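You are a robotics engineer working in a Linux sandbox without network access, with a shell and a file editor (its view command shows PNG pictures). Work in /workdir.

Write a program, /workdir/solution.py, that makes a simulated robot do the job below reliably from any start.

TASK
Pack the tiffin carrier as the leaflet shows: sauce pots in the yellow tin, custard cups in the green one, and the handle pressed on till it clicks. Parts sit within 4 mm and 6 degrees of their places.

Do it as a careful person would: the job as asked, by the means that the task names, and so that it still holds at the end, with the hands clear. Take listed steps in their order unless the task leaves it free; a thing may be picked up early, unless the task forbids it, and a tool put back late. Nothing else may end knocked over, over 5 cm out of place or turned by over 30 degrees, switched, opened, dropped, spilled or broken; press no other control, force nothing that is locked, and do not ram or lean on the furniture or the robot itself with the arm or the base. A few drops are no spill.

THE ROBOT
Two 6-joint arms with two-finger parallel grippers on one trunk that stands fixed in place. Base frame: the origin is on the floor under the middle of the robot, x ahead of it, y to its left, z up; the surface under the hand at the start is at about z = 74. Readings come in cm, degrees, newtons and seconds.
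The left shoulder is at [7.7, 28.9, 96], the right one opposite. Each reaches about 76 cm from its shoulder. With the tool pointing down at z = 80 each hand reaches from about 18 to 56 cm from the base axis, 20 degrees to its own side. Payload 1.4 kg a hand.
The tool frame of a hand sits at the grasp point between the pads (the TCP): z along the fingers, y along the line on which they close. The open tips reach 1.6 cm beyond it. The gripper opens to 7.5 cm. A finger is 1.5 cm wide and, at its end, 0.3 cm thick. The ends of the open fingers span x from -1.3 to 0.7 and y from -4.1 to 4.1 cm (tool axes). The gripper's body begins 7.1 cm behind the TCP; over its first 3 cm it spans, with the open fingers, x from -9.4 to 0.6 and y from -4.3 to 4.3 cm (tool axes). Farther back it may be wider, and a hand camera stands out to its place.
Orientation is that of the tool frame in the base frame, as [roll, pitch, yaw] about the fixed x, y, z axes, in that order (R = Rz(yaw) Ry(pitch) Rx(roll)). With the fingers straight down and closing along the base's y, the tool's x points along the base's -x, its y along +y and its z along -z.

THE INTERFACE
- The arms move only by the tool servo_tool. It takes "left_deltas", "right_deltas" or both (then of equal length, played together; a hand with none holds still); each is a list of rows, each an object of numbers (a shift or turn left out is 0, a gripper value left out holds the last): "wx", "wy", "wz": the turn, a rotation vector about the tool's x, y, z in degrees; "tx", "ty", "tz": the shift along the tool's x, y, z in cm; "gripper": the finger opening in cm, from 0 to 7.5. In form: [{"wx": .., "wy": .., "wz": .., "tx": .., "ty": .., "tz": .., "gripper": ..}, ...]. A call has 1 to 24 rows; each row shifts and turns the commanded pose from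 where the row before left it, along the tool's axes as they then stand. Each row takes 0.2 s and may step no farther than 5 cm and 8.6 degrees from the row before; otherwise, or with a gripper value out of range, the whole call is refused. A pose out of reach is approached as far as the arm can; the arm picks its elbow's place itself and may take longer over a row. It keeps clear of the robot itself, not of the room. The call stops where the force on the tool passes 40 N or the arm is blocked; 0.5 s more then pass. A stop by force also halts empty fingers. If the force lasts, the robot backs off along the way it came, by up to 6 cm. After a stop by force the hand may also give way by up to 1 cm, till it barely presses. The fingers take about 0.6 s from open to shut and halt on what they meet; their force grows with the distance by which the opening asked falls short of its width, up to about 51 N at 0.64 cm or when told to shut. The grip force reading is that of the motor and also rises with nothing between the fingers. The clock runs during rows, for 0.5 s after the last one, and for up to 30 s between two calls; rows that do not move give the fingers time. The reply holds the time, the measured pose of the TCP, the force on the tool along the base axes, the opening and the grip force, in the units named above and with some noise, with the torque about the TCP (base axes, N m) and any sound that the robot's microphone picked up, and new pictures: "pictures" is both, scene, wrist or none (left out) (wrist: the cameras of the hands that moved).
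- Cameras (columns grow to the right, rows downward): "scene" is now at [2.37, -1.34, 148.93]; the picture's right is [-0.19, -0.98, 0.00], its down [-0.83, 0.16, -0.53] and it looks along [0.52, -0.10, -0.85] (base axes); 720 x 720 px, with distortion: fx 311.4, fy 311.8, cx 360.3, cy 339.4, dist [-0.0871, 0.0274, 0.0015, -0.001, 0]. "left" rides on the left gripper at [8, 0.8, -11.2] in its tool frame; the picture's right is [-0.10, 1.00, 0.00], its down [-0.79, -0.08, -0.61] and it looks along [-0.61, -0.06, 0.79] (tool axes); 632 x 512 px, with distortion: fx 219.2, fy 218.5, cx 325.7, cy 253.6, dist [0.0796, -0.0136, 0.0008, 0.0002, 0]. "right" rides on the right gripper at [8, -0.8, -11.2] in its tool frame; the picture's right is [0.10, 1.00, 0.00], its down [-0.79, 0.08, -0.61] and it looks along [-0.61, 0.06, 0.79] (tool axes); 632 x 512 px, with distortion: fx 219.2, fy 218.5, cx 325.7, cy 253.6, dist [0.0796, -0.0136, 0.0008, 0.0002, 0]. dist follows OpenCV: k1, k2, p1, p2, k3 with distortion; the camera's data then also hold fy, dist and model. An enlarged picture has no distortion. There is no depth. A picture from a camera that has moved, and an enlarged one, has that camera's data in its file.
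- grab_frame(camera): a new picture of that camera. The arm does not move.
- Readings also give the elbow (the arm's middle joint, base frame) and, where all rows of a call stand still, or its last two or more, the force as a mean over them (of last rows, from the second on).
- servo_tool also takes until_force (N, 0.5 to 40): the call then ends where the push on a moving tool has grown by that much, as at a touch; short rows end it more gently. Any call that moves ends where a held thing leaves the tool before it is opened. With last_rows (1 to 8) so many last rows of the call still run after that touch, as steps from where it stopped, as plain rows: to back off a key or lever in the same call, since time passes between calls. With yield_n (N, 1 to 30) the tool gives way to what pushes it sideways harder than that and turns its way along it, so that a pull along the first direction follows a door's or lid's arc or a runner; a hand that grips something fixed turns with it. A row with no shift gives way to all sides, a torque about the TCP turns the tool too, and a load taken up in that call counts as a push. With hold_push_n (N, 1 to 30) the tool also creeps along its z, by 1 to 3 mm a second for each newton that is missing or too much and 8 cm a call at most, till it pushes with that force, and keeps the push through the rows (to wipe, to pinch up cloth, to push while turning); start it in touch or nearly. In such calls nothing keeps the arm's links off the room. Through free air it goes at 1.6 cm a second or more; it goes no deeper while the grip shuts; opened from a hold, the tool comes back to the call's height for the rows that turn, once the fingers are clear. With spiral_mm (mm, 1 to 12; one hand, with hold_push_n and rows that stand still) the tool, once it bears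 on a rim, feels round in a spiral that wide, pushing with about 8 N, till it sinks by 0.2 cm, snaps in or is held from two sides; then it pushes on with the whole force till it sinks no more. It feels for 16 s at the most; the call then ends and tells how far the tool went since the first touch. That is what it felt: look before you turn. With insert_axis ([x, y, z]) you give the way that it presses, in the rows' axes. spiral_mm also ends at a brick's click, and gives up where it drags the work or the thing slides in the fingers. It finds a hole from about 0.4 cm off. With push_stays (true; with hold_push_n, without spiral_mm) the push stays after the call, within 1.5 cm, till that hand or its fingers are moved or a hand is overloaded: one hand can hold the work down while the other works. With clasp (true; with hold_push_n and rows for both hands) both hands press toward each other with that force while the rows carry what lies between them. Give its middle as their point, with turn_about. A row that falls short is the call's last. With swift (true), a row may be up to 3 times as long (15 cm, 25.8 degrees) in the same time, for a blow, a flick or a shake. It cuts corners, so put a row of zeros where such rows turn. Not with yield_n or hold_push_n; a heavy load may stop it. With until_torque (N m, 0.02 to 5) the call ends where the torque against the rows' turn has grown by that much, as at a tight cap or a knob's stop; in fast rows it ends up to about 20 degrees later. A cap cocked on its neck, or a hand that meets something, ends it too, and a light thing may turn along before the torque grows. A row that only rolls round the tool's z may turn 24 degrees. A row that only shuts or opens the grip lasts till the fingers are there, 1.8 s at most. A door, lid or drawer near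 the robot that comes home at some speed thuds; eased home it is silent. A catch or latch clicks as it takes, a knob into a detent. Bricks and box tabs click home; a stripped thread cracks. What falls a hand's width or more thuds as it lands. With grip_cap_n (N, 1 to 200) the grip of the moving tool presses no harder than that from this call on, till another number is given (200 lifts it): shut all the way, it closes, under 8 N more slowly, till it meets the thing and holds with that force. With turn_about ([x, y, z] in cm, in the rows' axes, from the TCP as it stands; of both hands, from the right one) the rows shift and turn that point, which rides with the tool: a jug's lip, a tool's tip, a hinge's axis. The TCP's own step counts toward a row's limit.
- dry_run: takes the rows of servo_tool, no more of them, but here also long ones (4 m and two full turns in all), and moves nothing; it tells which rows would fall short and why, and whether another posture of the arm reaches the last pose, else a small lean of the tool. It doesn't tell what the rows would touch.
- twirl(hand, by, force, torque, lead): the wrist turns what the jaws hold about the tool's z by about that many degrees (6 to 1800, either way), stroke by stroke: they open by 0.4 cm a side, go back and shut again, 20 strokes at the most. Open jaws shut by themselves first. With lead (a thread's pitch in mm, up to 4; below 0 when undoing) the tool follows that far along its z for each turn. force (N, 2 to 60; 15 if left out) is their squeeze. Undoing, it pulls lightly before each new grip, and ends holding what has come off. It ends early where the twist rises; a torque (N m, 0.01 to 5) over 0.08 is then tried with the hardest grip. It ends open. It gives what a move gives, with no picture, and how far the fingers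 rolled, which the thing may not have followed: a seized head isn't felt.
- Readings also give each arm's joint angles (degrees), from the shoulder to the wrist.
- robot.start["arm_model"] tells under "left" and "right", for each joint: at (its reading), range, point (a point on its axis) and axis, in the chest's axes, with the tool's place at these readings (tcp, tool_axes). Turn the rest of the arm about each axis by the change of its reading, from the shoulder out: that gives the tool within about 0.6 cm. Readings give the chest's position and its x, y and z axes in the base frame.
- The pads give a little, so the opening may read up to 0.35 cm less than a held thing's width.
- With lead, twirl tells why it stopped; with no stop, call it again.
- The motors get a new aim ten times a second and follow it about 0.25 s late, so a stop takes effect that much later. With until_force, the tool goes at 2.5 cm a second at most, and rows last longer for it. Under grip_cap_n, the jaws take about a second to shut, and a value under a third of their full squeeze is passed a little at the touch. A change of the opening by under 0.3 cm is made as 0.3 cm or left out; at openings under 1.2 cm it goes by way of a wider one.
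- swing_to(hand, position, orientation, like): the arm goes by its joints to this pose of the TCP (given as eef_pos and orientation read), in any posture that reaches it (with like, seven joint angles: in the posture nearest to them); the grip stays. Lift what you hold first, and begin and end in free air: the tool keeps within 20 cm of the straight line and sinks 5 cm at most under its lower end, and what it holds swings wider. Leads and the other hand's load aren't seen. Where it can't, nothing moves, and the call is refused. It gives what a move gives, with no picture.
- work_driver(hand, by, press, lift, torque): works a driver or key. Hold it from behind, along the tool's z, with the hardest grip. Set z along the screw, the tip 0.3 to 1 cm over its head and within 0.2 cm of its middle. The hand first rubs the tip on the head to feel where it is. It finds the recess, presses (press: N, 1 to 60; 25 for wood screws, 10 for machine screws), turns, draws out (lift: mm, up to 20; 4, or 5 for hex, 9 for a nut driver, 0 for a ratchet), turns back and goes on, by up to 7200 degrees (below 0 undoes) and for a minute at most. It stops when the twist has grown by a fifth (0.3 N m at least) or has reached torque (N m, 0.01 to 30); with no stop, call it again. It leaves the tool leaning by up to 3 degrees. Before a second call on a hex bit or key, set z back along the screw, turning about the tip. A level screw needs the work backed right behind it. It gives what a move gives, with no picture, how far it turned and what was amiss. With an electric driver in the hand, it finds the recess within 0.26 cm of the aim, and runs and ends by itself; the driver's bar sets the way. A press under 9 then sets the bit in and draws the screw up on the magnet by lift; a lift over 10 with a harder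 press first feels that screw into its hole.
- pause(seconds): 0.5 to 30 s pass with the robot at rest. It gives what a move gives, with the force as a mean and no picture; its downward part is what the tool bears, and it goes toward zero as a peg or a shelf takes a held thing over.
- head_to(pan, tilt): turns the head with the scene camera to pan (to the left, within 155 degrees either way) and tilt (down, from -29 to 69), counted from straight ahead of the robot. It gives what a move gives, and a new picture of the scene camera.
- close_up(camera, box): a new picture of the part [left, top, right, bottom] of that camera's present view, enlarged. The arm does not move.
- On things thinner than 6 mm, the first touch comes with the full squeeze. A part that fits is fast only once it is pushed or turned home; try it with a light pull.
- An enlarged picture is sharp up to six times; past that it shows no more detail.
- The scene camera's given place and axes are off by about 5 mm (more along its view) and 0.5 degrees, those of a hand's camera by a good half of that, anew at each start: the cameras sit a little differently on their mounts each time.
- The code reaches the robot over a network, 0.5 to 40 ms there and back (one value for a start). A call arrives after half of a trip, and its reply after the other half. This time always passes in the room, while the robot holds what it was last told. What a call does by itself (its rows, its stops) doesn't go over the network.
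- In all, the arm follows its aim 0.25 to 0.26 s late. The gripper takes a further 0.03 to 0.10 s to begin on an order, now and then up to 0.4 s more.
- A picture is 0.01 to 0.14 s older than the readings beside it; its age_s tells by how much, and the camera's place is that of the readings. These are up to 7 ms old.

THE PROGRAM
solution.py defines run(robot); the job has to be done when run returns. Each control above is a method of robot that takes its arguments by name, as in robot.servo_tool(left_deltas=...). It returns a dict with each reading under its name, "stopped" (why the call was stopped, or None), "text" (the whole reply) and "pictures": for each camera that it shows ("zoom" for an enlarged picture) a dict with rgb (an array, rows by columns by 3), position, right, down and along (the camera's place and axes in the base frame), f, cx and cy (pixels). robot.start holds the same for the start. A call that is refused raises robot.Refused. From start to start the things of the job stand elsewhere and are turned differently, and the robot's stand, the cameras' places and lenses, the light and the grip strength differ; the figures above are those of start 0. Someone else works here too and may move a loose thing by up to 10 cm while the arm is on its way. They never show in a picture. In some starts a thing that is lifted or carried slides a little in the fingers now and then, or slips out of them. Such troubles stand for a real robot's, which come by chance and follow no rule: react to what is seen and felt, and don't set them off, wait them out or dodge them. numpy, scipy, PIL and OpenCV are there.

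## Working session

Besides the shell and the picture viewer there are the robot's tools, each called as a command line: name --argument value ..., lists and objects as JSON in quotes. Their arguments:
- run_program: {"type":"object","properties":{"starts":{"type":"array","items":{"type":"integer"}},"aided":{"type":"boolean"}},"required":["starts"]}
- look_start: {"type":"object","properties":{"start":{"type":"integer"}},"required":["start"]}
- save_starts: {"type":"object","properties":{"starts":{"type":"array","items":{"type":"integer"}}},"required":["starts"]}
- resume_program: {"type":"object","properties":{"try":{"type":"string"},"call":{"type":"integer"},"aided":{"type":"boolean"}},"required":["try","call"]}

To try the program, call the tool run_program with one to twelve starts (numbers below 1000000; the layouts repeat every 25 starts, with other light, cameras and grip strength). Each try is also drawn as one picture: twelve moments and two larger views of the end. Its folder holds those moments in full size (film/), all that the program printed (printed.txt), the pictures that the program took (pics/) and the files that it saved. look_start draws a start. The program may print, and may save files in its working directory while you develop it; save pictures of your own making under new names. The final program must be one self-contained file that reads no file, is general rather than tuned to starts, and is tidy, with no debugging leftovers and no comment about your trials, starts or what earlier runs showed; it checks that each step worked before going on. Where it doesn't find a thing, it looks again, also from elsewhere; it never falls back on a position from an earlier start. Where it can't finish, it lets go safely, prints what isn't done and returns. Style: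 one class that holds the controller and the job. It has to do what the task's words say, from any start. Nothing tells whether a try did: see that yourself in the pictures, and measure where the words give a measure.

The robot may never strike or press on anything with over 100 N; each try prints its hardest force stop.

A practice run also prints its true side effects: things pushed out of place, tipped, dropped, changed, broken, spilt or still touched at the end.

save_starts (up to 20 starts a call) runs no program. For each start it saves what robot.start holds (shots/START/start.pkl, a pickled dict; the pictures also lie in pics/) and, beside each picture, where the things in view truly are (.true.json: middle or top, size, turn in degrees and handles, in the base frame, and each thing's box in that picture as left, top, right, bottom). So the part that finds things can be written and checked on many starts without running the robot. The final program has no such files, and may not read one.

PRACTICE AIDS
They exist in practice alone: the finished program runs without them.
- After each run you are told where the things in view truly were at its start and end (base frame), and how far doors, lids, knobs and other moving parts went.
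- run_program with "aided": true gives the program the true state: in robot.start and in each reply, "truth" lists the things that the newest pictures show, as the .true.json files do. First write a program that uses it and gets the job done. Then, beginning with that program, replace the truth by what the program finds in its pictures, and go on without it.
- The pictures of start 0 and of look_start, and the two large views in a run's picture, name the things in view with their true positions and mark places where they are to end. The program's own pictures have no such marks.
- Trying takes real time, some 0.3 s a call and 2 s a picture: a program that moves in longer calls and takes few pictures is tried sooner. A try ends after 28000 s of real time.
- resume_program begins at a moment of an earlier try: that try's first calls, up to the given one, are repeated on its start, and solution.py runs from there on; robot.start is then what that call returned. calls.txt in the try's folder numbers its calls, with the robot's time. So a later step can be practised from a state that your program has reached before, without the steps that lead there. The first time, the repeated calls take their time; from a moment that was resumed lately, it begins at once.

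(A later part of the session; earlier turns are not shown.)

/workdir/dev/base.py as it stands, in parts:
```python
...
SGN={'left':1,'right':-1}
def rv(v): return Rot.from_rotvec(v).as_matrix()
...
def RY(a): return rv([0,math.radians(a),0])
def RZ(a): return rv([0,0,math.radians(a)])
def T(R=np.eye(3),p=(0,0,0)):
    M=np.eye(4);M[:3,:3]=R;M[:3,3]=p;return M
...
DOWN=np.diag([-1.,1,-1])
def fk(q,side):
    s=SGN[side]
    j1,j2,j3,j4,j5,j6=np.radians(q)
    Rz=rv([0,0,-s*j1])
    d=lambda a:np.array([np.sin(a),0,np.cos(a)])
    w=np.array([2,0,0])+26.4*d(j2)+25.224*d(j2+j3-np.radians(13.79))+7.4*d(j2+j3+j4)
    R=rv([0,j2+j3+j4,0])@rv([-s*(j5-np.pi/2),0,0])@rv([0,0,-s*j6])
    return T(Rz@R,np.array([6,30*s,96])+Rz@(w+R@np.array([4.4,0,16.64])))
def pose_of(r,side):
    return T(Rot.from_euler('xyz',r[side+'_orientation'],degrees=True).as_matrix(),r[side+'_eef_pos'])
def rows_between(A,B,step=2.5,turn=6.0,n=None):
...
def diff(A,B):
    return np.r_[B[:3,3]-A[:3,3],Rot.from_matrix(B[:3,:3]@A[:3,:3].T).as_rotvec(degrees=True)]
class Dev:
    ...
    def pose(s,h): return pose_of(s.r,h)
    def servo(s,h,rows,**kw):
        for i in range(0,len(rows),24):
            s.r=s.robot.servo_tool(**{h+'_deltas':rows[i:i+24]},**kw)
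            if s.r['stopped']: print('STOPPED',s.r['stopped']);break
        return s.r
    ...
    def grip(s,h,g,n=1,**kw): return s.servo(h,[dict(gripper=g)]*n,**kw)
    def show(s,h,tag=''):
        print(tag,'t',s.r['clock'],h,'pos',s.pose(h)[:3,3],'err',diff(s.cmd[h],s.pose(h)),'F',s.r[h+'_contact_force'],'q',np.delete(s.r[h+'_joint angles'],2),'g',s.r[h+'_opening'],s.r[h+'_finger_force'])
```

run_program --starts '[0]'

```text
start 0: the program ran to its end; ended at 45 s after 57 calls; force stops 0; side effects: none; picture: runs/003_start0/film.png
truly, at the start (base frame, cm): carrier frame middle [52.9, -10.4, 82.8], turned -91.0 degrees; blue tin middle [37.3, 4.7, 76.5], turned -93.0 degrees; yellow tin middle [58.4, 9.3, 76.5], turned -112.0 degrees; green tin middle [34.0, -17.1, 76.5], turned 77.0 degrees; sauce pot middle [39.2, 32.4, 75.4], turned -88.0 degrees; sauce pot middle [45.0, 22.3, 75.4], turned 9.0 degrees; custard cup middle [50.7, -58.1, 75.3], turned 162.0 degrees; custard cup middle [42.5, -50.2, 75.3], turned -115.0 degrees; cream lid middle [55.1, -27.2, 75.6], turned 86.0 degrees; carrier handle middle [37.6, -40.8, 74.9], turned 148.0 degrees; peg board middle [57.0, -41.0, 75.1], turned -90.0 degrees
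truly, at the end (base frame, cm): carrier frame middle [52.9, -10.4, 82.8], turned -91.0 degrees; blue tin middle [37.3, 4.7, 76.5], turned -93.0 degrees; yellow tin middle [58.4, 9.3, 76.5], turned -112.0 degrees; green tin middle [34.0, -17.1, 76.5], turned 77.0 degrees; sauce pot middle [39.2, 32.4, 75.4], turned -88.0 degrees; sauce pot middle [45.0, 22.3, 75.4], turned 9.0 degrees; custard cup middle [50.7, -58.1, 75.3], turned 162.0 degrees; custard cup middle [42.5, -50.2, 75.3], turned -115.0 degrees; cream lid middle [55.1, -27.2, 75.6], turned 86.0 degrees; carrier handle middle [37.6, -40.8, 74.9], turned 148.0 degrees; peg board middle [57.0, -41.0, 75.1], turned -90.0 degrees
3.7 20.3 85.8 74.4 89.4 32.9] g 7.5 0.1
[0, -0.1, 0] t 33.9 left pos [31.63  9.86 95.76] err [ 0.03  0.4  -0.4   0.51  0.79 -0.2 ] F [0.3, 0.4, -1.4] q [33.7 20.3 85.8 74.4 89.4 32.9] g 7.5 0.0
[0, -0.1, 0] t 34.6 left pos [31.6   9.81 95.76] err [ 0.    0.45 -0.4   0.51  0.79 -0.1 ] F [-0.3, 1.2, -1.5] q [33.8 20.3 85.8 74.4 89.4 33. ] g 7.5 0.0
[0, 0, -0.1] t 35.4 left pos [31.56  9.75 95.76] err [-0.04  0.39 -0.3   0.41  0.8  -0.1 ] F [0.1, 2.1, -1.1] q [33.9 20.3 85.8 74.3 89.4 33.1] g 7.5 0.0
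[0, 0, -0.1] t 36.1 left pos [31.54  9.7  95.76] err [-0.06  0.34 -0.2   0.41  0.7  -0.2 ] F [0.6, 1.1, -0.7] q [33.9 20.3 85.8 74.3 89.4 33.2] g 7.5 0.1
[0, 0, -0.1] t 36.8 left pos [31.55  9.69 95.75] err [-0.05  0.33 -0.11  0.41  0.7  -0.2 ] F [2.0, -0.4, 0.0] q [33.9 20.3 85.8 74.3 89.4 33.2] g 7.5 0.1
[0, 0, -0.1] t 37.5 left pos [31.54  9.64 95.74] err [-0.06  0.28 -0.02  0.41  0.7  -0.2 ] F [2.7, 0.9, 0.5] q [34.  20.3 85.8 74.2 89.4 33.3] g 7.5 0.1
[0, 0, -0.1] t 38.2 left pos [31.6   9.58 95.74] err [ 0.    0.22  0.08  0.31  0.5  -0.2 ] F [2.3, -0.4, 1.6] q [34.  20.3 85.8 74.1 89.4 33.3] g 7.5 0.1
[0, 0, -0.1] t 39.0 left pos [31.65  9.55 95.72] err [ 0.05  0.19  0.16  0.2   0.4  -0.2 ] F [3.4, -1.0, 1.2] q [34.  20.3 85.8 73.9 89.4 33.3] g 7.5 0.1
[0, 0, 0.1] t 39.7 left pos [31.64  9.56 95.72] err [ 0.04  0.2   0.06  0.2   0.4  -0.2 ] F [1.9, -0.7, 0.3] q [34.  20.3 85.8 73.9 89.4 33.3] g 7.5 0.1
[0, 0, 0.1] t 40.4 left pos [31.64  9.56 95.72] err [ 0.04  0.2  -0.04  0.2   0.4  -0.2 ] F [0.8, 0.0, 0.6] q [34.  20.3 85.8 73.9 89.4 33.3] g 7.5 0.1
[0, 0, 0.1] t 41.1 left pos [31.62  9.57 95.73] err [ 0.02  0.21 -0.13  0.31  0.5  -0.2 ] F [0.0, 1.7, -1.7] q [34.  20.3 85.8 74.  89.4 33.3] g 7.5 0.0
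[0, 0, 0.1] t 41.8 left pos [31.61  9.57 95.74] err [ 0.01  0.21 -0.22  0.31  0.5  -0.2 ] F [-1.9, 2.4, -1.6] q [34.  20.3 85.8 74.  89.4 33.3] g 7.5 0.1
[0, 0, 0.1] t 42.6 left pos [31.6   9.56 95.74] err [ 0.    0.2  -0.32  0.31  0.5  -0.2 ] F [-1.3, 2.7, -2.2] q [34.1 20.3 85.8 74.  89.4 33.3] g 7.5 0.0
[0, 0, 0.1] t 43.3 left pos [31.6   9.57 95.75] err [ 0.    0.21 -0.41  0.31  0.5  -0.2 ] F [-1.3, 1.7, -1.3] q [34.  20.3 85.7 74.1 89.4 33.3] g 7.5 0.0
[0, 0, 0.1] t 44.0 left pos [31.59  9.58 95.77] err [-0.01  0.22 -0.49  0.31  0.5  -0.2 ] F [-1.5, 2.2, -2.6] q [34.  20.3 85.7 74.1 89.4 33.3] g 7.5 0.1
[0, 0, 0.1] t 44.7 left pos [31.56  9.59 95.78] err [-0.04  0.23 -0.58  0.31  0.6  -0.2 ] F [-3.2, 3.4, -4.1] q [34.1 20.3 85.7 74.2 89.4 33.3] g 7.5 0.1
```

```bash
cd /workdir; cat runs/002_start0/printed.txt | cut -c1-220
```

```text
cat: runs/002_start0/printed.txt: No such file or directory
```

```bash
cd /workdir; head -66 runs/003_start0/printed.txt | cut -c1-150
```

```text
/workdir/runs/003_start0 ['.link', 'solution.py', 'printed.txt', 'pics']
 t 0.0 left pos [31.8   9.56 96.16] err [0. 0. 0. 0. 0. 0.] F [0.3, 0.4, 0.2] q [33.9 20.2 84.9 74.5 89.4 33.2] g 7.5 0.0
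zero t 0.8 left pos [31.81  9.55 96.16] err [ 0.01 -0.01  0.    0.    0.    0.  ] F [-0.7, -0.4, -0.2] q [33.9 20.2 84.9 74.4 89.4 33.2] g 7.5 0.0
zero t 1.5 left pos [31.81  9.55 96.16] err [ 0.01 -0.01  0.    0.    0.    0.  ] F [-0.6, 0.7, -0.4] q [33.9 20.2 84.9 74.4 89.4 33.2] g 7.5 0.0
zero t 2.2 left pos [31.81  9.55 96.16] err [ 0.01 -0.01  0.    0.    0.    0.  ] F [0.1, 0.5, -0.5] q [33.9 20.2 84.9 74.4 89.4 33.2] g 7.5 0.0
clock: 2.2
left_eef_pos: [31.81, 9.55, 96.16]
left_orientation: [-179.3, 0.1, 179.4]
left_contact_force: [0.1, 0.5, -0.5]
left_mean force: [-0.24, -0.17, 0.16]
left_wrist_torque: [0.01, 0.0, 0.0]
left_opening: 7.5
left_finger_force: 0.0
left_joint angles: [33.9, 20.2, 0.0, 84.9, 74.4, 89.4, 33.2]
left_elbow: [15.2, 23.8, 120.79]
right_eef_pos: [33.28, -26.66, 96.02]
right_orientation: [179.2, 0.0, -179.9]
right_contact_force: [-0.3, -0.4, -0.2]
right_mean force: [-0.04, -0.06, 0.26]
right_wrist_torque: [0.08, -0.03, -0.02]
right_opening: 7.5
right_finger_force: 0.1
right_joint angles: [5.6, 10.2, 0.0, 98.0, 71.7, 89.2, 5.5]
right_elbow: [12.62, -29.29, 121.98]
left joints allow a turn about the tool's z of: [160.0, -80.0]
chest position: [0.01, -0.0, 96.01]
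chest axes: [[1.0, 0.0, 0.0], [0.0, 1.0, 0.0], [0.0, 0.0, 1.0]]
head pan, tilt: [-10.9, 57.7]
[0, 0, 3] t 3.1 left pos [32.06  9.37 98.91] err [ 0.26 -0.19 -0.25 -0.61 -0.79 -0.11] F [-3.6, 2.0, -2.5] q [33.9 20.1 78.6 79.9 89.4 33.2] g 7.5 0.2
   zero t 4.2 left pos [31.71  9.63 99.02] err [-0.09  0.07 -0.14  0.    0.1  -0.1 ] F [-3.1, 3.5, -2.9] q [33.9 20.1 78.5 81.  89.4 33.2] g 7.5 0.1
[0, 0, -3] t 5.2 left pos [31.62  9.69 96.82] err [-0.18  0.13  0.66  0.31  0.5  -0.  ] F [2.7, -1.0, 2.5] q [33.9 20.2 83.5 76.5 89.4 33.2] g 7.5 0.0
   zero t 6.3 left pos [31.92  9.48 96.71] err [ 0.12 -0.08  0.55 -0.2  -0.2  -0.1 ] F [1.5, -1.2, 3.9] q [33.9 20.2 83.6 75.5 89.4 33.2] g 7.5 0.1
[5, 0, 0] t 7.2 left pos [36.93  9.31 96.27] err [ 0.13 -0.25  0.11 -0.7  -1.2   0.79] F [-5.9, 2.2, -2.3] q [30.1 29.4 71.2 77.5 89.5 30.3] g 7.5 0.1
   zero t 8.3 left pos [36.7   9.51 96.37] err [-0.1  -0.05  0.21 -0.3  -0.5   0.3 ] F [-7.1, 3.7, -4.1] q [30.1 29.6 70.8 78.6 89.5 29.7] g 7.5 0.2
[-5, 0, 0] t 9.2 left pos [31.74  9.8  96.  ] err [-0.06  0.24 -0.16  0.82  1.39 -0.81] F [5.1, -3.4, 2.8] q [33.7 21.4 83.9 75.9 89.4 32.2] g 7.5 0.1
   zero t 10.4 left pos [31.92  9.62 95.91] err [ 0.12  0.06 -0.25  0.51  0.79 -0.3 ] F [4.7, -2.5, 2.4] q [33.7 21.2 84.3 75.  89.4 32.8] g 7.5 0.2
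[0, 5, 0] t 11.3 left pos [31.82 14.37 95.97] err [ 0.02 -0.19 -0.19  0.6   1.1   1.1 ] F [5.3, -2.7, 1.4] q [27.  15.7 91.4 73.7 89.5 27.6] g 7.5 0.1
   zero t 12.4 left pos [31.91 14.45 95.9 ] err [ 0.11 -0.11 -0.26  0.51  0.9   0.4 ] F [5.2, -2.9, 1.8] q [26.9 15.7 91.5 73.4 89.5 26.7] g 7.5 0.2
[0, -5, 0] t 13.3 left pos [31.95  9.86 96.23] err [ 0.15  0.3   0.07 -0.51 -0.69 -1.1 ] F [-4.6, 3.0, -3.3] q [33.5 19.3 85.8 73.6 89.4 31.8] g 7.5 0
   zero t 14.4 left pos [31.81  9.8  96.21] err [ 0.01  0.24  0.05 -0.31 -0.4  -0.3 ] F [-5.3, 3.9, -3.9] q [33.6 19.4 85.7 73.9 89.4 32.7] g 7.5 0.1
[0.1, 0, 0] t 15.2 left pos [31.85  9.79 96.29] err [-0.05  0.23  0.13 -0.31 -0.5  -0.3 ] F [-5.3, 4.0, -3.0] q [33.6 19.4 85.5 74.  89.4 32.7] g 7.5 
[0.1, 0, 0] t 15.9 left pos [31.87  9.77 96.27] err [-0.13  0.21  0.11 -0.31 -0.4  -0.3 ] F [-6.1, 4.3, -3.3] q [33.6 19.6 85.4 74.  89.4 32.7] g 7.5 
[0.1, 0, 0] t 16.6 left pos [31.9   9.79 96.26] err [-0.2   0.23  0.1  -0.31 -0.4  -0.3 ] F [-6.1, 4.2, -3.6] q [33.5 19.6 85.4 74.  89.4 32.6] g 7.5 
[0.1, 0, 0] t 17.3 left pos [32.05  9.7  96.26] err [-0.15  0.14  0.1  -0.31 -0.4  -0.3 ] F [-5.9, 3.9, -3.0] q [33.5 19.9 85.  74.1 89.4 32.7] g 7.5 
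[0.1, 0, 0] t 18.1 left pos [32.16  9.67 96.24] err [-0.14  0.11  0.08 -0.3  -0.4  -0.2 ] F [-6.8, 3.4, -3.5] q [33.5 20.2 84.7 74.1 89.4 32.6] g 7.5 
[0.1, 0, 0] t 18.8 left pos [32.27  9.61 96.29] err [-0.13  0.05  0.13 -0.3  -0.4  -0.2 ] F [-5.7, 3.6, -2.6] q [33.4 20.4 84.2 74.4 89.4 32.6] g 7.5 
[-0.1, 0, 0] t 19.5 left pos [32.26  9.58 96.3 ] err [-0.04  0.02  0.14 -0.31 -0.5  -0.2 ] F [-2.8, 1.7, -1.9] q [33.5 20.4 84.2 74.4 89.4 32.6] g 7.5
[-0.1, 0, 0] t 20.2 left pos [32.26  9.57 96.31] err [ 0.06  0.01  0.15 -0.31 -0.5  -0.3 ] F [-0.7, 0.6, -0.7] q [33.5 20.4 84.2 74.4 89.4 32.6] g 7.5
[-0.1, 0, 0] t 20.9 left pos [32.26  9.57 96.31] err [ 0.16  0.01  0.15 -0.41 -0.5  -0.2 ] F [-0.9, 2.2, -0.1] q [33.5 20.4 84.2 74.4 89.4 32.6] g 7.5
[-0.1, 0, 0] t 21.6 left pos [32.25  9.53 96.31] err [ 0.25 -0.03  0.15 -0.41 -0.49 -0.3 ] F [0.5, -0.7, 0.6] q [33.5 20.4 84.2 74.3 89.4 32.7] g 7.5 
[-0.1, 0, 0] t 22.4 left pos [32.23  9.52 96.32] err [ 0.33 -0.04  0.16 -0.41 -0.49 -0.3 ] F [1.3, -0.4, 0.9] q [33.6 20.4 84.2 74.3 89.4 32.7] g 7.5 
[-0.1, 0, 0] t 23.1 left pos [32.21  9.5  96.31] err [ 0.41 -0.06  0.15 -0.41 -0.49 -0.3 ] F [1.7, -0.4, 0.1] q [33.6 20.4 84.2 74.4 89.4 32.7] g 7.5 
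[-0.1, 0, 0] t 23.8 left pos [32.13  9.56 96.21] err [ 0.43  0.    0.05 -0.2  -0.3  -0.3 ] F [3.7, -0.9, 3.2] q [33.6 20.4 84.4 74.3 89.4 32.7] g 7.5 
[-0.1, 0, 0] t 24.5 left pos [32.1   9.56 96.19] err [ 0.5   0.    0.03 -0.2  -0.3  -0.2 ] F [3.4, -1.6, 2.1] q [33.6 20.4 84.5 74.3 89.4 32.9] g 7.5 
[0, 0.1, 0] t 25.3 left pos [31.97  9.66 96.09] err [ 0.37  0.   -0.07 -0.   -0.   -0.2 ] F [5.1, -2.1, 2.3] q [33.6 20.4 84.9 74.3 89.4 32.9] g 7.5 0
[0, 0.1, 0] t 26.0 left pos [31.97  9.68 96.09] err [ 0.37 -0.08 -0.07  0.    0.1  -0.2 ] F [3.9, -2.3, 1.9] q [33.6 20.4 84.9 74.3 89.4 32.8] g 7.5 0
[0, 0.1, 0] t 26.7 left pos [31.86  9.73 95.95] err [ 0.26 -0.13 -0.21  0.1   0.3  -0.2 ] F [5.3, -2.3, 1.8] q [33.6 20.3 85.2 74.3 89.4 32.8] g 7.5 0
[0, 0.1, 0] t 27.4 left pos [31.82  9.85 95.89] err [ 0.22 -0.11 -0.27  0.31  0.5  -0.1 ] F [5.0, -4.4, 1.8] q [33.5 20.3 85.4 74.3 89.4 32.8] g 7.5 0
[0, 0.1, 0] t 28.1 left pos [31.82  9.88 95.89] err [ 0.22 -0.18 -0.27  0.31  0.5  -0.1 ] F [5.4, -2.7, 0.7] q [33.5 20.3 85.4 74.3 89.4 32.8] g 7.5 0
[0, 0.1, 0] t 28.9 left pos [31.74  9.99 95.78] err [ 0.14 -0.17 -0.38  0.41  0.7  -0.  ] F [5.6, -4.8, 2.3] q [33.4 20.3 85.7 74.3 89.4 32.8] g 7.5 0
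[0, -0.1, 0] t 29.6 left pos [31.73  9.99 95.78] err [ 0.13 -0.07 -0.38  0.41  0.8  -0.  ] F [4.5, -4.0, 1.7] q [33.4 20.3 85.8 74.3 89.4 32.8] g 7.5 
[0, -0.1, 0] t 30.3 left pos [31.7   9.96 95.77] err [ 0.1   0.   -0.39  0.41  0.8  -0.1 ] F [3.4, -3.2, 0.8] q [33.5 20.3 85.8 74.3 89.4 32.8] g 7.5 
[0, -0.1, 0] t 31.0 left pos [31.66  9.92 95.77] err [ 0.06  0.06 -0.39  0.51  0.79 -0.1 ] F [2.7, -1.4, 0.4] q [33.6 20.3 85.8 74.3 89.4 32.8] g 7.5 
[0, -0.1, 0] t 31.8 left pos [31.64  9.9  95.77] err [ 0.04  0.14 -0.39  0.51  0.79 -0.2 ] F [3.1, -1.0, 0.2] q [33.6 20.3 85.8 74.4 89.4 32.8] g 7.5 
[0, -0.1, 0] t 32.5 left pos [31.63  9.87 95.77] err [ 0.03  0.21 -0.39  0.51  0.79 -0.2 ] F [2.3, -0.2, -0.3] q [33.7 20.3 85.8 74.4 89.4 32.8] g 7.5
[0, -0.1, 0] t 33.2 left pos [31.63  9.86 95.76] err [ 0.03  0.3  -0.4   0.51  0.79 -0.2 ] F [0.3, 1.3, -1.1] q [33.7 20.3 85.8 74.4 89.4 32.9] g 7.5 
```

```bash
cd /workdir; cat >> dev/base.py <<'EOF'
LO=np.array([-148,-88,2,-88,2,-118.]);HI=np.array([173,118,175,88,178,118.])
def ik(P,side,check=True):
    s=SGN[side]
    W=P[:3,3]-16.64*P[:3,2]-4.4*P[:3,0]-np.array([6,30*s,96])
    az=math.atan2(W[1],W[0])
    th,a,b=Rot.from_matrix(rv([0,0,-az])@P[:3,:3]).as_euler('YXZ')
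    th%=2*math.pi
    u=math.hypot(W[0],W[1])-2-7.4*math.sin(th);v=W[2]-7.4*math.cos(th)
    c=(u*u+v*v-26.4**2-25.224**2)/(2*26.4*25.224)
    if abs(c)>1: return None
    e=math.acos(c)
    j2=math.atan2(u,v)-math.atan2(25.224*math.sin(e),26.4+25.224*math.cos(e))
    j3=e+math.radians(13.79)
    q=np.degrees([-s*az,j2,j3,th-j2-j3,math.pi/2-s*a,-s*b])
    if check and ((q<LO).any() or (q>HI).any()): return None
    return q
def jrows(side,qa,qb,step=3.5,turn=7.5):
    n=1
    while True:
        Ps=[fk(qa+(qb-qa)*k/n,side) for k in range(n+1)]
        D=[diff(a,b) for a,b in zip(Ps,Ps[1:])]
        if max(np.linalg.norm(x[:3]) for x in D)<=step and max(np.linalg.norm(x[3:]) for x in D)<=turn: break
        n+=1
    return [rows_between(a,b,n=1)[0] for a,b in zip(Ps,Ps[1:])]
def jmove(s,h,q,**kw):
    q=np.array(q,float)
    s.servo(h,jrows(h,ik(s.cmd[h],h,False),q)+[{}],**kw);s.cmd[h]=fk(q,h)
Dev.jmove=jmove
def project(pic,X):
    X=np.asarray(X,float)
    R=np.array([pic['right'],pic['down'],pic['along']])
    c=(X-pic['position'])@R.T
    x=c[...,0]/c[...,2];y=c[...,1]/c[...,2]
    if pic.get('dist') is not None:
        k1,k2,p1,p2,k3=pic['dist'];r2=x*x+y*y;g=1+k1*r2+k2*r2*r2+k3*r2**3
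        x,y=x*g+2*p1*x*y+p2*(r2+2*x*x),y*g+p1*(r2+2*y*y)+2*p2*x*y
    return np.stack([pic['f']*x+pic['cx'],pic.get('fy',pic['f'])*y+pic['cy']],-1)
def zoom_at(s,cam,pic,X,half):
    u,v=project(pic,X);H,W=pic['rgb'].shape[:2]
    hx=half;hy=half*H/W
    u=min(max(u,hx),W-hx);v=min(max(v,hy),H-hy)
    return s.robot.close_up(camera=cam,box=[int(u-hx),int(v-hy),int(u+hx),int(v+hy)])['pictures']['zoom']
Dev.zoom_at=zoom_at
def loadpic(path):
    import json
    from PIL import Image
    p=json.load(open(path+'.json'))
    for k in ('position','right','down','along'): p[k]=np.array(p[k])
    p['rgb']=np.array(Image.open(path+'.png').convert('RGB'))
    return p
EOF
cat > solution.py <<'EOF'
import sys, os
sys.path.insert(0,'/workdir/dev')
from base import *
def run(robot):
    d=Dev(robot)
    log=[]
    d.jmove('right',[-35,0,95,80,90,0]); d.show('right')
    d.jmove('left',[0,-10,100,80,90,0]); d.show('left')
    sc=robot.grab_frame(camera='scene')['pictures']['scene']
    h='left'
    def shot(tag):
        z=d.zoom_at('scene',sc,(d.pose(h)@[0,0,-7,1])[:3],75); log.append((tag,d.r,z)); d.show(h,tag)
    # tool square to the line of sight
    C=np.array([32,2,108.]); v=C-sc['position']; v/=np.linalg.norm(v)
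    z=np.array([0.45,-1,0]); z-=v*(z@v); z/=np.linalg.norm(z)
    for name,x in (('x away',v),('y a',np.cross(v,z)),('y b',-np.cross(v,z))):
        R=np.c_[x,np.cross(z,x),z]
        q=ik(T(R,C+7*z),h); print(name,q,ik(T(R,C+7*z),h,False))
        if q is None: continue
        d.jmove(h,q); shot(name)
        d.grip(h,0); shot(name+' shut'); d.grip(h,7.5)
    pickle.dump(log,open('log.pkl','wb'))
EOF
```

```text
(no output)
```

run_program --starts '[0]' --aided true

```text
start 0: the program ran to its end; ended at 17 s after 13 calls; force stops 0; side effects: none; picture: runs/004_start0/film.png
truly, at the start (base frame, cm): carrier frame middle [52.9, -10.4, 82.8], turned -91.0 degrees; blue tin middle [37.3, 4.7, 76.5], turned -93.0 degrees; yellow tin middle [58.4, 9.3, 76.5], turned -112.0 degrees; green tin middle [34.0, -17.1, 76.5], turned 77.0 degrees; sauce pot middle [39.2, 32.4, 75.4], turned -88.0 degrees; sauce pot middle [45.0, 22.3, 75.4], turned 9.0 degrees; custard cup middle [50.7, -58.1, 75.3], turned 162.0 degrees; custard cup middle [42.5, -50.2, 75.3], turned -115.0 degrees; cream lid middle [55.1, -27.2, 75.6], turned 86.0 degrees; carrier handle middle [37.6, -40.8, 74.9], turned 148.0 degrees; peg board middle [57.0, -41.0, 75.1], turned -90.0 degrees
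truly, at the end (base frame, cm): carrier frame middle [52.9, -10.4, 82.8], turned -91.0 degrees; blue tin middle [37.3, 4.7, 76.5], turned -93.0 degrees; yellow tin middle [58.4, 9.3, 76.5], turned -112.0 degrees; green tin middle [34.0, -17.1, 76.5], turned 77.0 degrees; sauce pot middle [39.2, 32.4, 75.4], turned -88.0 degrees; sauce pot middle [45.0, 22.3, 75.4], turned 9.0 degrees; custard cup middle [50.7, -58.1, 75.3], turned 162.0 degrees; custard cup middle [42.5, -50.2, 75.3], turned -115.0 degrees; cream lid middle [55.1, -27.2, 75.6], turned 86.0 degrees; carrier handle middle [37.6, -40.8, 74.9], turned 148.0 degrees; peg board middle [57.0, -41.0, 75.1], turned -90.0 degrees
 t 2.2 right pos [ 26.14 -43.9  101.06] err [-0.04  0.23 -0.86  0.97  1.03 -0.48] F [-1.3, 1.4, -3.6] q [-34.8   0.6  96.5  79.3  89.8   0.7] g 7.5 0.1
 t 4.5 left pos [ 28.43  29.65 103.6 ] err [ 0.68 -0.35  0.03 -0.29 -0.6   0.35] F [3.6, -1.8, 2.7] q [ 0.6 -9.  99.1 79.4 89.9  1. ] g 7.5 0.0
x away [ 43.27  -5.68 141.5  -55.48  61.88 -30.61] [ 43.27  -5.68 141.5  -55.48  61.88 -30.61]
x away t 8.9 left pos [ 34.72  -4.41 109.63] err [ 0.55  0.16  0.59 -0.2   0.96  0.79] F [0.4, 0.1, 3.6] q [ 42.7  -6.1 140.1 -53.4  62.3 -29.8] g 7.5 0.1
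x away shut t 10.0 left pos [ 34.65  -4.48 109.74] err [ 0.48  0.09  0.7  -0.53  0.22  0.66] F [1.2, 0.7, 2.2] q [ 42.8  -5.9 140.2 -54.4  62.1 -30. ] g 0.0 36.6
y a [ 33.58   3.84 135.44 -60.04  52.34  61.44] [ 33.58   3.84 135.44 -60.04  52.34  61.44]
y a t 14.5 left pos [ 33.85  -4.53 108.43] err [-0.32  0.04 -0.61  1.2   0.26  0.21] F [-5.1, 3.6, -0.2] q [ 33.9   3.1 136.3 -58.6  52.8  60.3] g 7.5 0.0
y a shut t 15.8 left pos [ 33.79  -4.55 108.68] err [-0.38  0.02 -0.36  0.59  0.43  0.17] F [-3.3, 2.1, -0.1] q [ 33.9   3.2 136.3 -59.3  52.8  61. ] g 0.0 37.8
y b None [  46.02    6.4   147.59  -73.41   64.6  -121.12]
```

```bash
cd /workdir; ls runs/004_start0/pics; cat > dev/v1.py <<'EOF'
import sys; sys.path.insert(0,'/workdir/dev')
from base import *
from PIL import Image
log=pickle.load(open('runs/004_start0/log.pkl','rb'))
ims=[]
for tag,r,z in log:
    im=(255*(z['rgb']/255.)**0.6).astype(np.uint8).copy(); P=pose_of(r,'left')
    ax=1 if 'x away' in tag else 0
    for a in range(-10,11,2):
        for b in range(-16,3,2):
            p=np.array([0,0,b,1.]);p[ax]=a
            u,v=project(z,(P@p)[:3]); cv2.circle(im,(int(u),int(v)),4 if a==0 and b==0 else 2,(255,0,0) if a==0 or b==0 else (0,255,255),-1)
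    ims.append(im)
Image.fromarray(np.vstack([np.hstack(ims[:2]),np.hstack(ims[2:4])])).save('/tmp/m.png')
EOF
python3 dev/v1.py
```

```text
000_left.json
000_left.png
000_right.json
000_right.png
000_scene.json
000_scene.png
003_scene.json
003_scene.png
005_zoom.json
005_zoom.png
008_zoom.json
008_zoom.png
011_zoom.json
011_zoom.png
014_zoom.json
014_zoom.png
```

View /tmp/m.png

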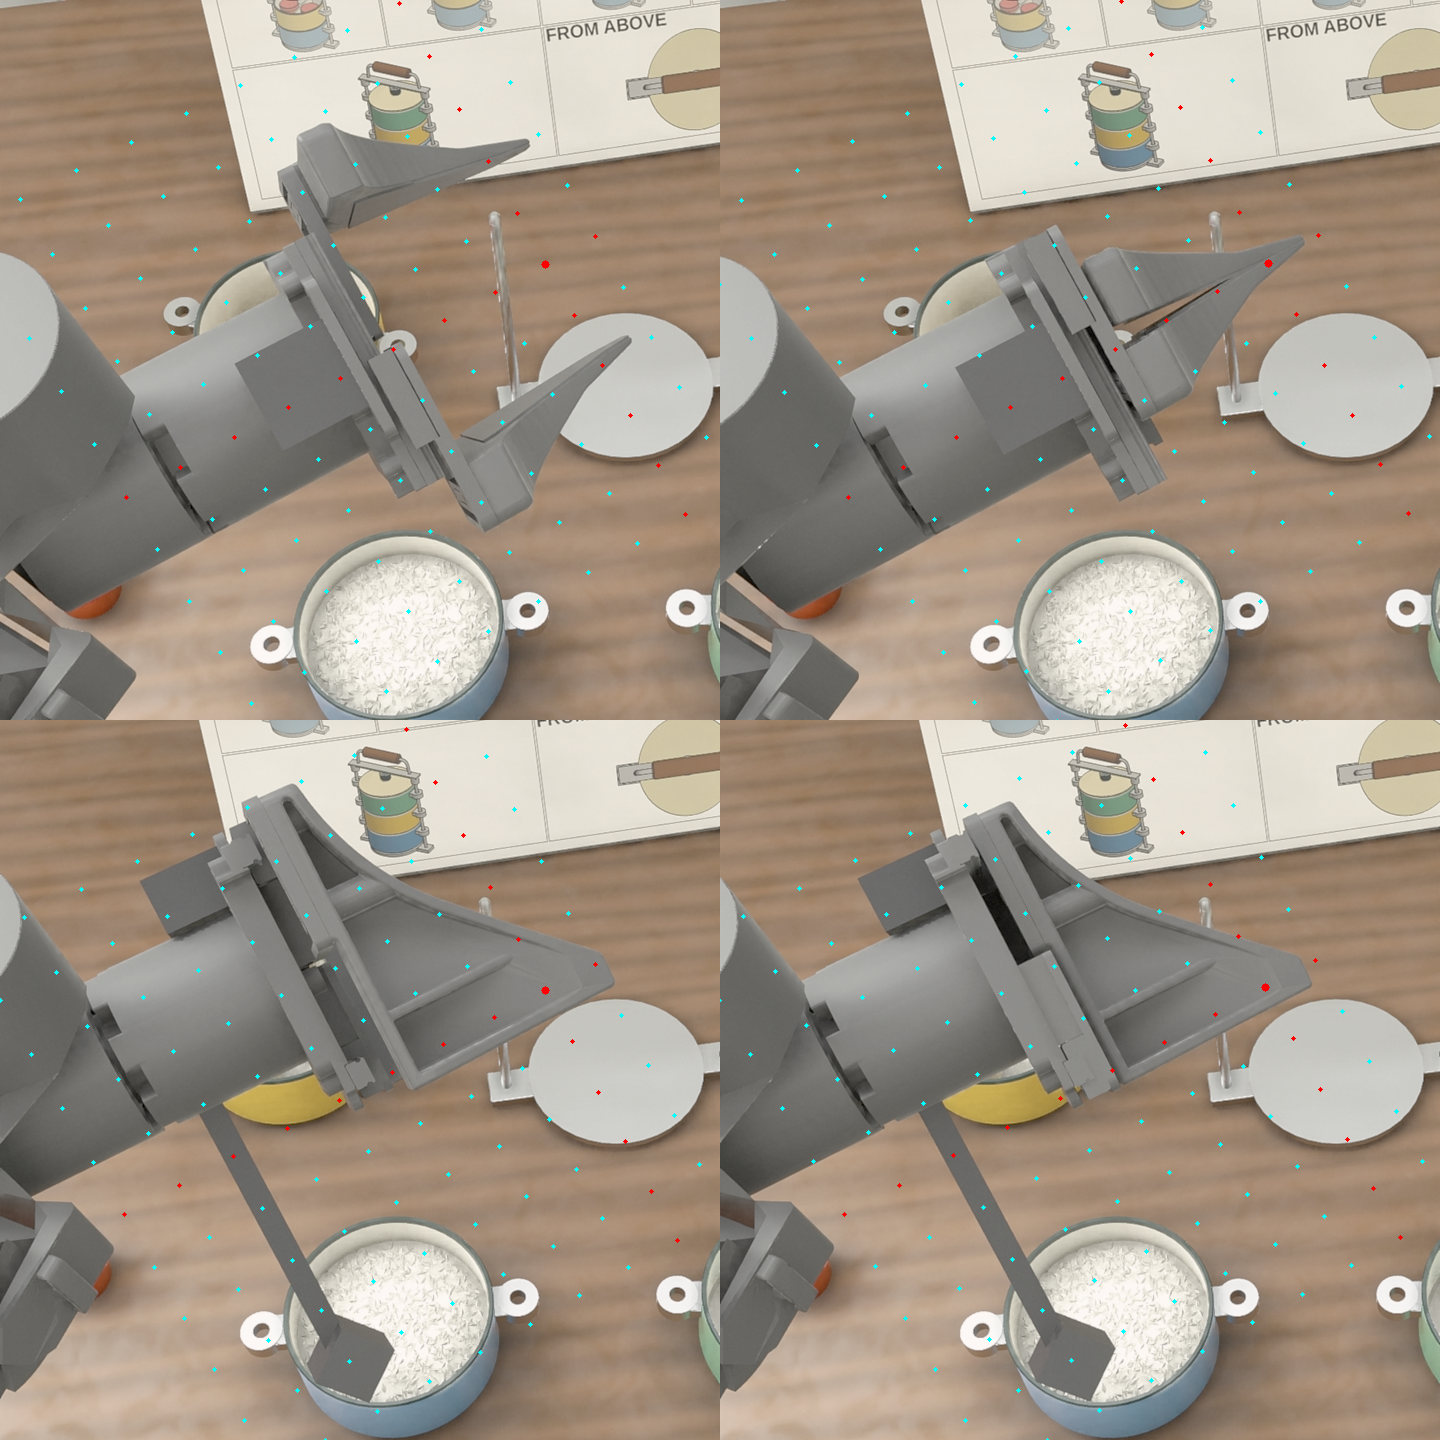

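```bash
cd /workdir; cat >> dev/base.py <<'EOF'
def tool(p,heading,tilt=0):
    """heading: direction in which the camera looks; tilt: fingers lean that way"""
    return T(RZ(heading)@RY(-tilt)@DOWN,p)
def truth(r,name): return [t for t in r['truth'] if t['name']==name]
EOF
cat > solution.py <<'EOF'
import sys, os
sys.path.insert(0,'/workdir/dev')
from base import *
def run(robot):
    d=Dev(robot)
    log=[]
    def go(h,P):
        q=ik(P,h)
        if q is None: print('no ik',P[:3,3],ik(P,h,False)); return False
        d.jmove(h,q); return True
    def shots(h,items):
        pic=robot.grab_frame(camera=h)['pictures'][h]; log.append(('full',h,d.r,pic))
        for name,X,half in items:
            z=d.zoom_at(h,pic,X,half); log.append((name,h,d.r,z))
    d.jmove('right',[-35,0,95,80,90,0]); d.jmove('left',[-20,-10,100,80,90,0])
    sc=robot.grab_frame(camera='scene')['pictures']['scene']
    for name,X in (('frame',[52.9,-10.4,82]),('blue',[37.3,4.7,77]),('green',[34,-17.1,77]),('handle',[39,-44,75]),('lid',[55,-33,75]),('pot',[42,27,75])):
        log.append((name,'scene',d.r,d.zoom_at('scene',sc,X,60)))
    h='left'
    go(h,tool([41,40,90],-90,30)); go(h,tool([41,40,79],-90,40))
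    shots(h,[('pot',[39.2,32.4,75.4],60),('blue',[37.3,4.7,76.5],60),('frame',[52.9,-10.4,82.8],60)])
    go(h,tool([41,40,90],-90,30)); go(h,tool([34,10,88],-30,0))
    shots(h,[('blue',[37.3,4.7,77],130)])
    go(h,tool([34,10,100],-30,0)); d.jmove('left',[-20,-10,100,80,90,0])
    h='right'
    go(h,tool([32,-50,90],45,20)); go(h,tool([32,-50,79],45,42))
    shots(h,[('cup',[42.5,-50.2,75.3],60),('handle',[37.6,-40.8,75],110),('lid',[55.1,-27.2,75.6],60),('peg',[57,-41,75],70)])
    go(h,tool([32,-50,90],45,20)); go(h,tool([30,-21,88],30,0))
    shots(h,[('green',[34,-17.1,77],130)])
    go(h,tool([32,-21,96],30,0)); go(h,tool([46,-23,96],30,20)); go(h,tool([46,-23,90],30,40))
    shots(h,[('rod',[52.8,-17.1,91],60),('base',[52.9,-10.4,74.5],110)])
    pickle.dump(log,open('log.pkl','wb'))
EOF
```

```text
(no output)
```

run_program --starts '[0]' --aided true

```text
start 0: the program ran to its end; ended at 31 s after 37 calls; force stops 0; side effects: none; picture: runs/005_start0/film.png
truly, at the start (base frame, cm): carrier frame middle [52.9, -10.4, 82.8], turned -91.0 degrees; blue tin middle [37.3, 4.7, 76.5], turned -93.0 degrees; yellow tin middle [58.4, 9.3, 76.5], turned -112.0 degrees; green tin middle [34.0, -17.1, 76.5], turned 77.0 degrees; sauce pot middle [39.2, 32.4, 75.4], turned -88.0 degrees; sauce pot middle [45.0, 22.3, 75.4], turned 9.0 degrees; custard cup middle [50.7, -58.1, 75.3], turned 162.0 degrees; custard cup middle [42.5, -50.2, 75.3], turned -115.0 degrees; cream lid middle [55.1, -27.2, 75.6], turned 86.0 degrees; carrier handle middle [37.6, -40.8, 74.9], turned 148.0 degrees; peg board middle [57.0, -41.0, 75.1], turned -90.0 degrees
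truly, at the end (base frame, cm): carrier frame middle [52.9, -10.4, 82.8], turned -91.0 degrees; blue tin middle [37.3, 4.7, 76.5], turned -93.0 degrees; yellow tin middle [58.4, 9.3, 76.5], turned -112.0 degrees; green tin middle [34.0, -17.1, 76.5], turned 77.0 degrees; sauce pot middle [39.2, 32.4, 75.4], turned -88.0 degrees; sauce pot middle [45.0, 22.3, 75.4], turned 9.0 degrees; custard cup middle [50.7, -58.1, 75.3], turned 162.0 degrees; custard cup middle [42.5, -50.2, 75.3], turned -115.0 degrees; cream lid middle [55.1, -27.2, 75.6], turned 86.0 degrees; carrier handle middle [37.6, -40.8, 74.9], turned 148.0 degrees; peg board middle [57.0, -41.0, 75.1], turned -90.0 degrees; leaflet middle [81.4, -9.2, 87.3], turned -89.0 degrees
no ik [41. 40. 79.] [ -26.34   43.96   92.18   64.28   54.83 -122.87]
```

```bash
cd /workdir; python3 - <<'EOF'
import pickle,glob,numpy as np
from PIL import Image
d=sorted(glob.glob('runs/*'))[-1]
log=pickle.load(open(d+'/log.pkl','rb'))
print(d,[(i,a,b) for i,(a,b,_,_) in enumerate(log)])
ims=[z['rgb'] for n,h,r,z in log if h!='scene' and n!='full']
ims+= [np.zeros_like(ims[0])]*(-len(ims)%3)
Image.fromarray(np.vstack([np.hstack(ims[i:i+3]) for i in range(0,len(ims),3)])).save('/tmp/m.png')
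EOF
```

```text
runs/005_start0 [(0, 'frame', 'scene'), (1, 'blue', 'scene'), (2, 'green', 'scene'), (3, 'handle', 'scene'), (4, 'lid', 'scene'), (5, 'pot', 'scene'), (6, 'full', 'left'), (7, 'pot', 'left'), (8, 'blue', 'left'), (9, 'frame', 'left'), (10, 'full', 'left'), (11, 'blue', 'left'), (12, 'full', 'right'), (13, 'cup', 'right'), (14, 'handle', 'right'), (15, 'lid', 'right'), (16, 'peg', 'right'), (17, 'full', 'right'), (18, 'green', 'right'), (19, 'full', 'right'), (20, 'rod', 'right'), (21, 'base', 'right')]
```

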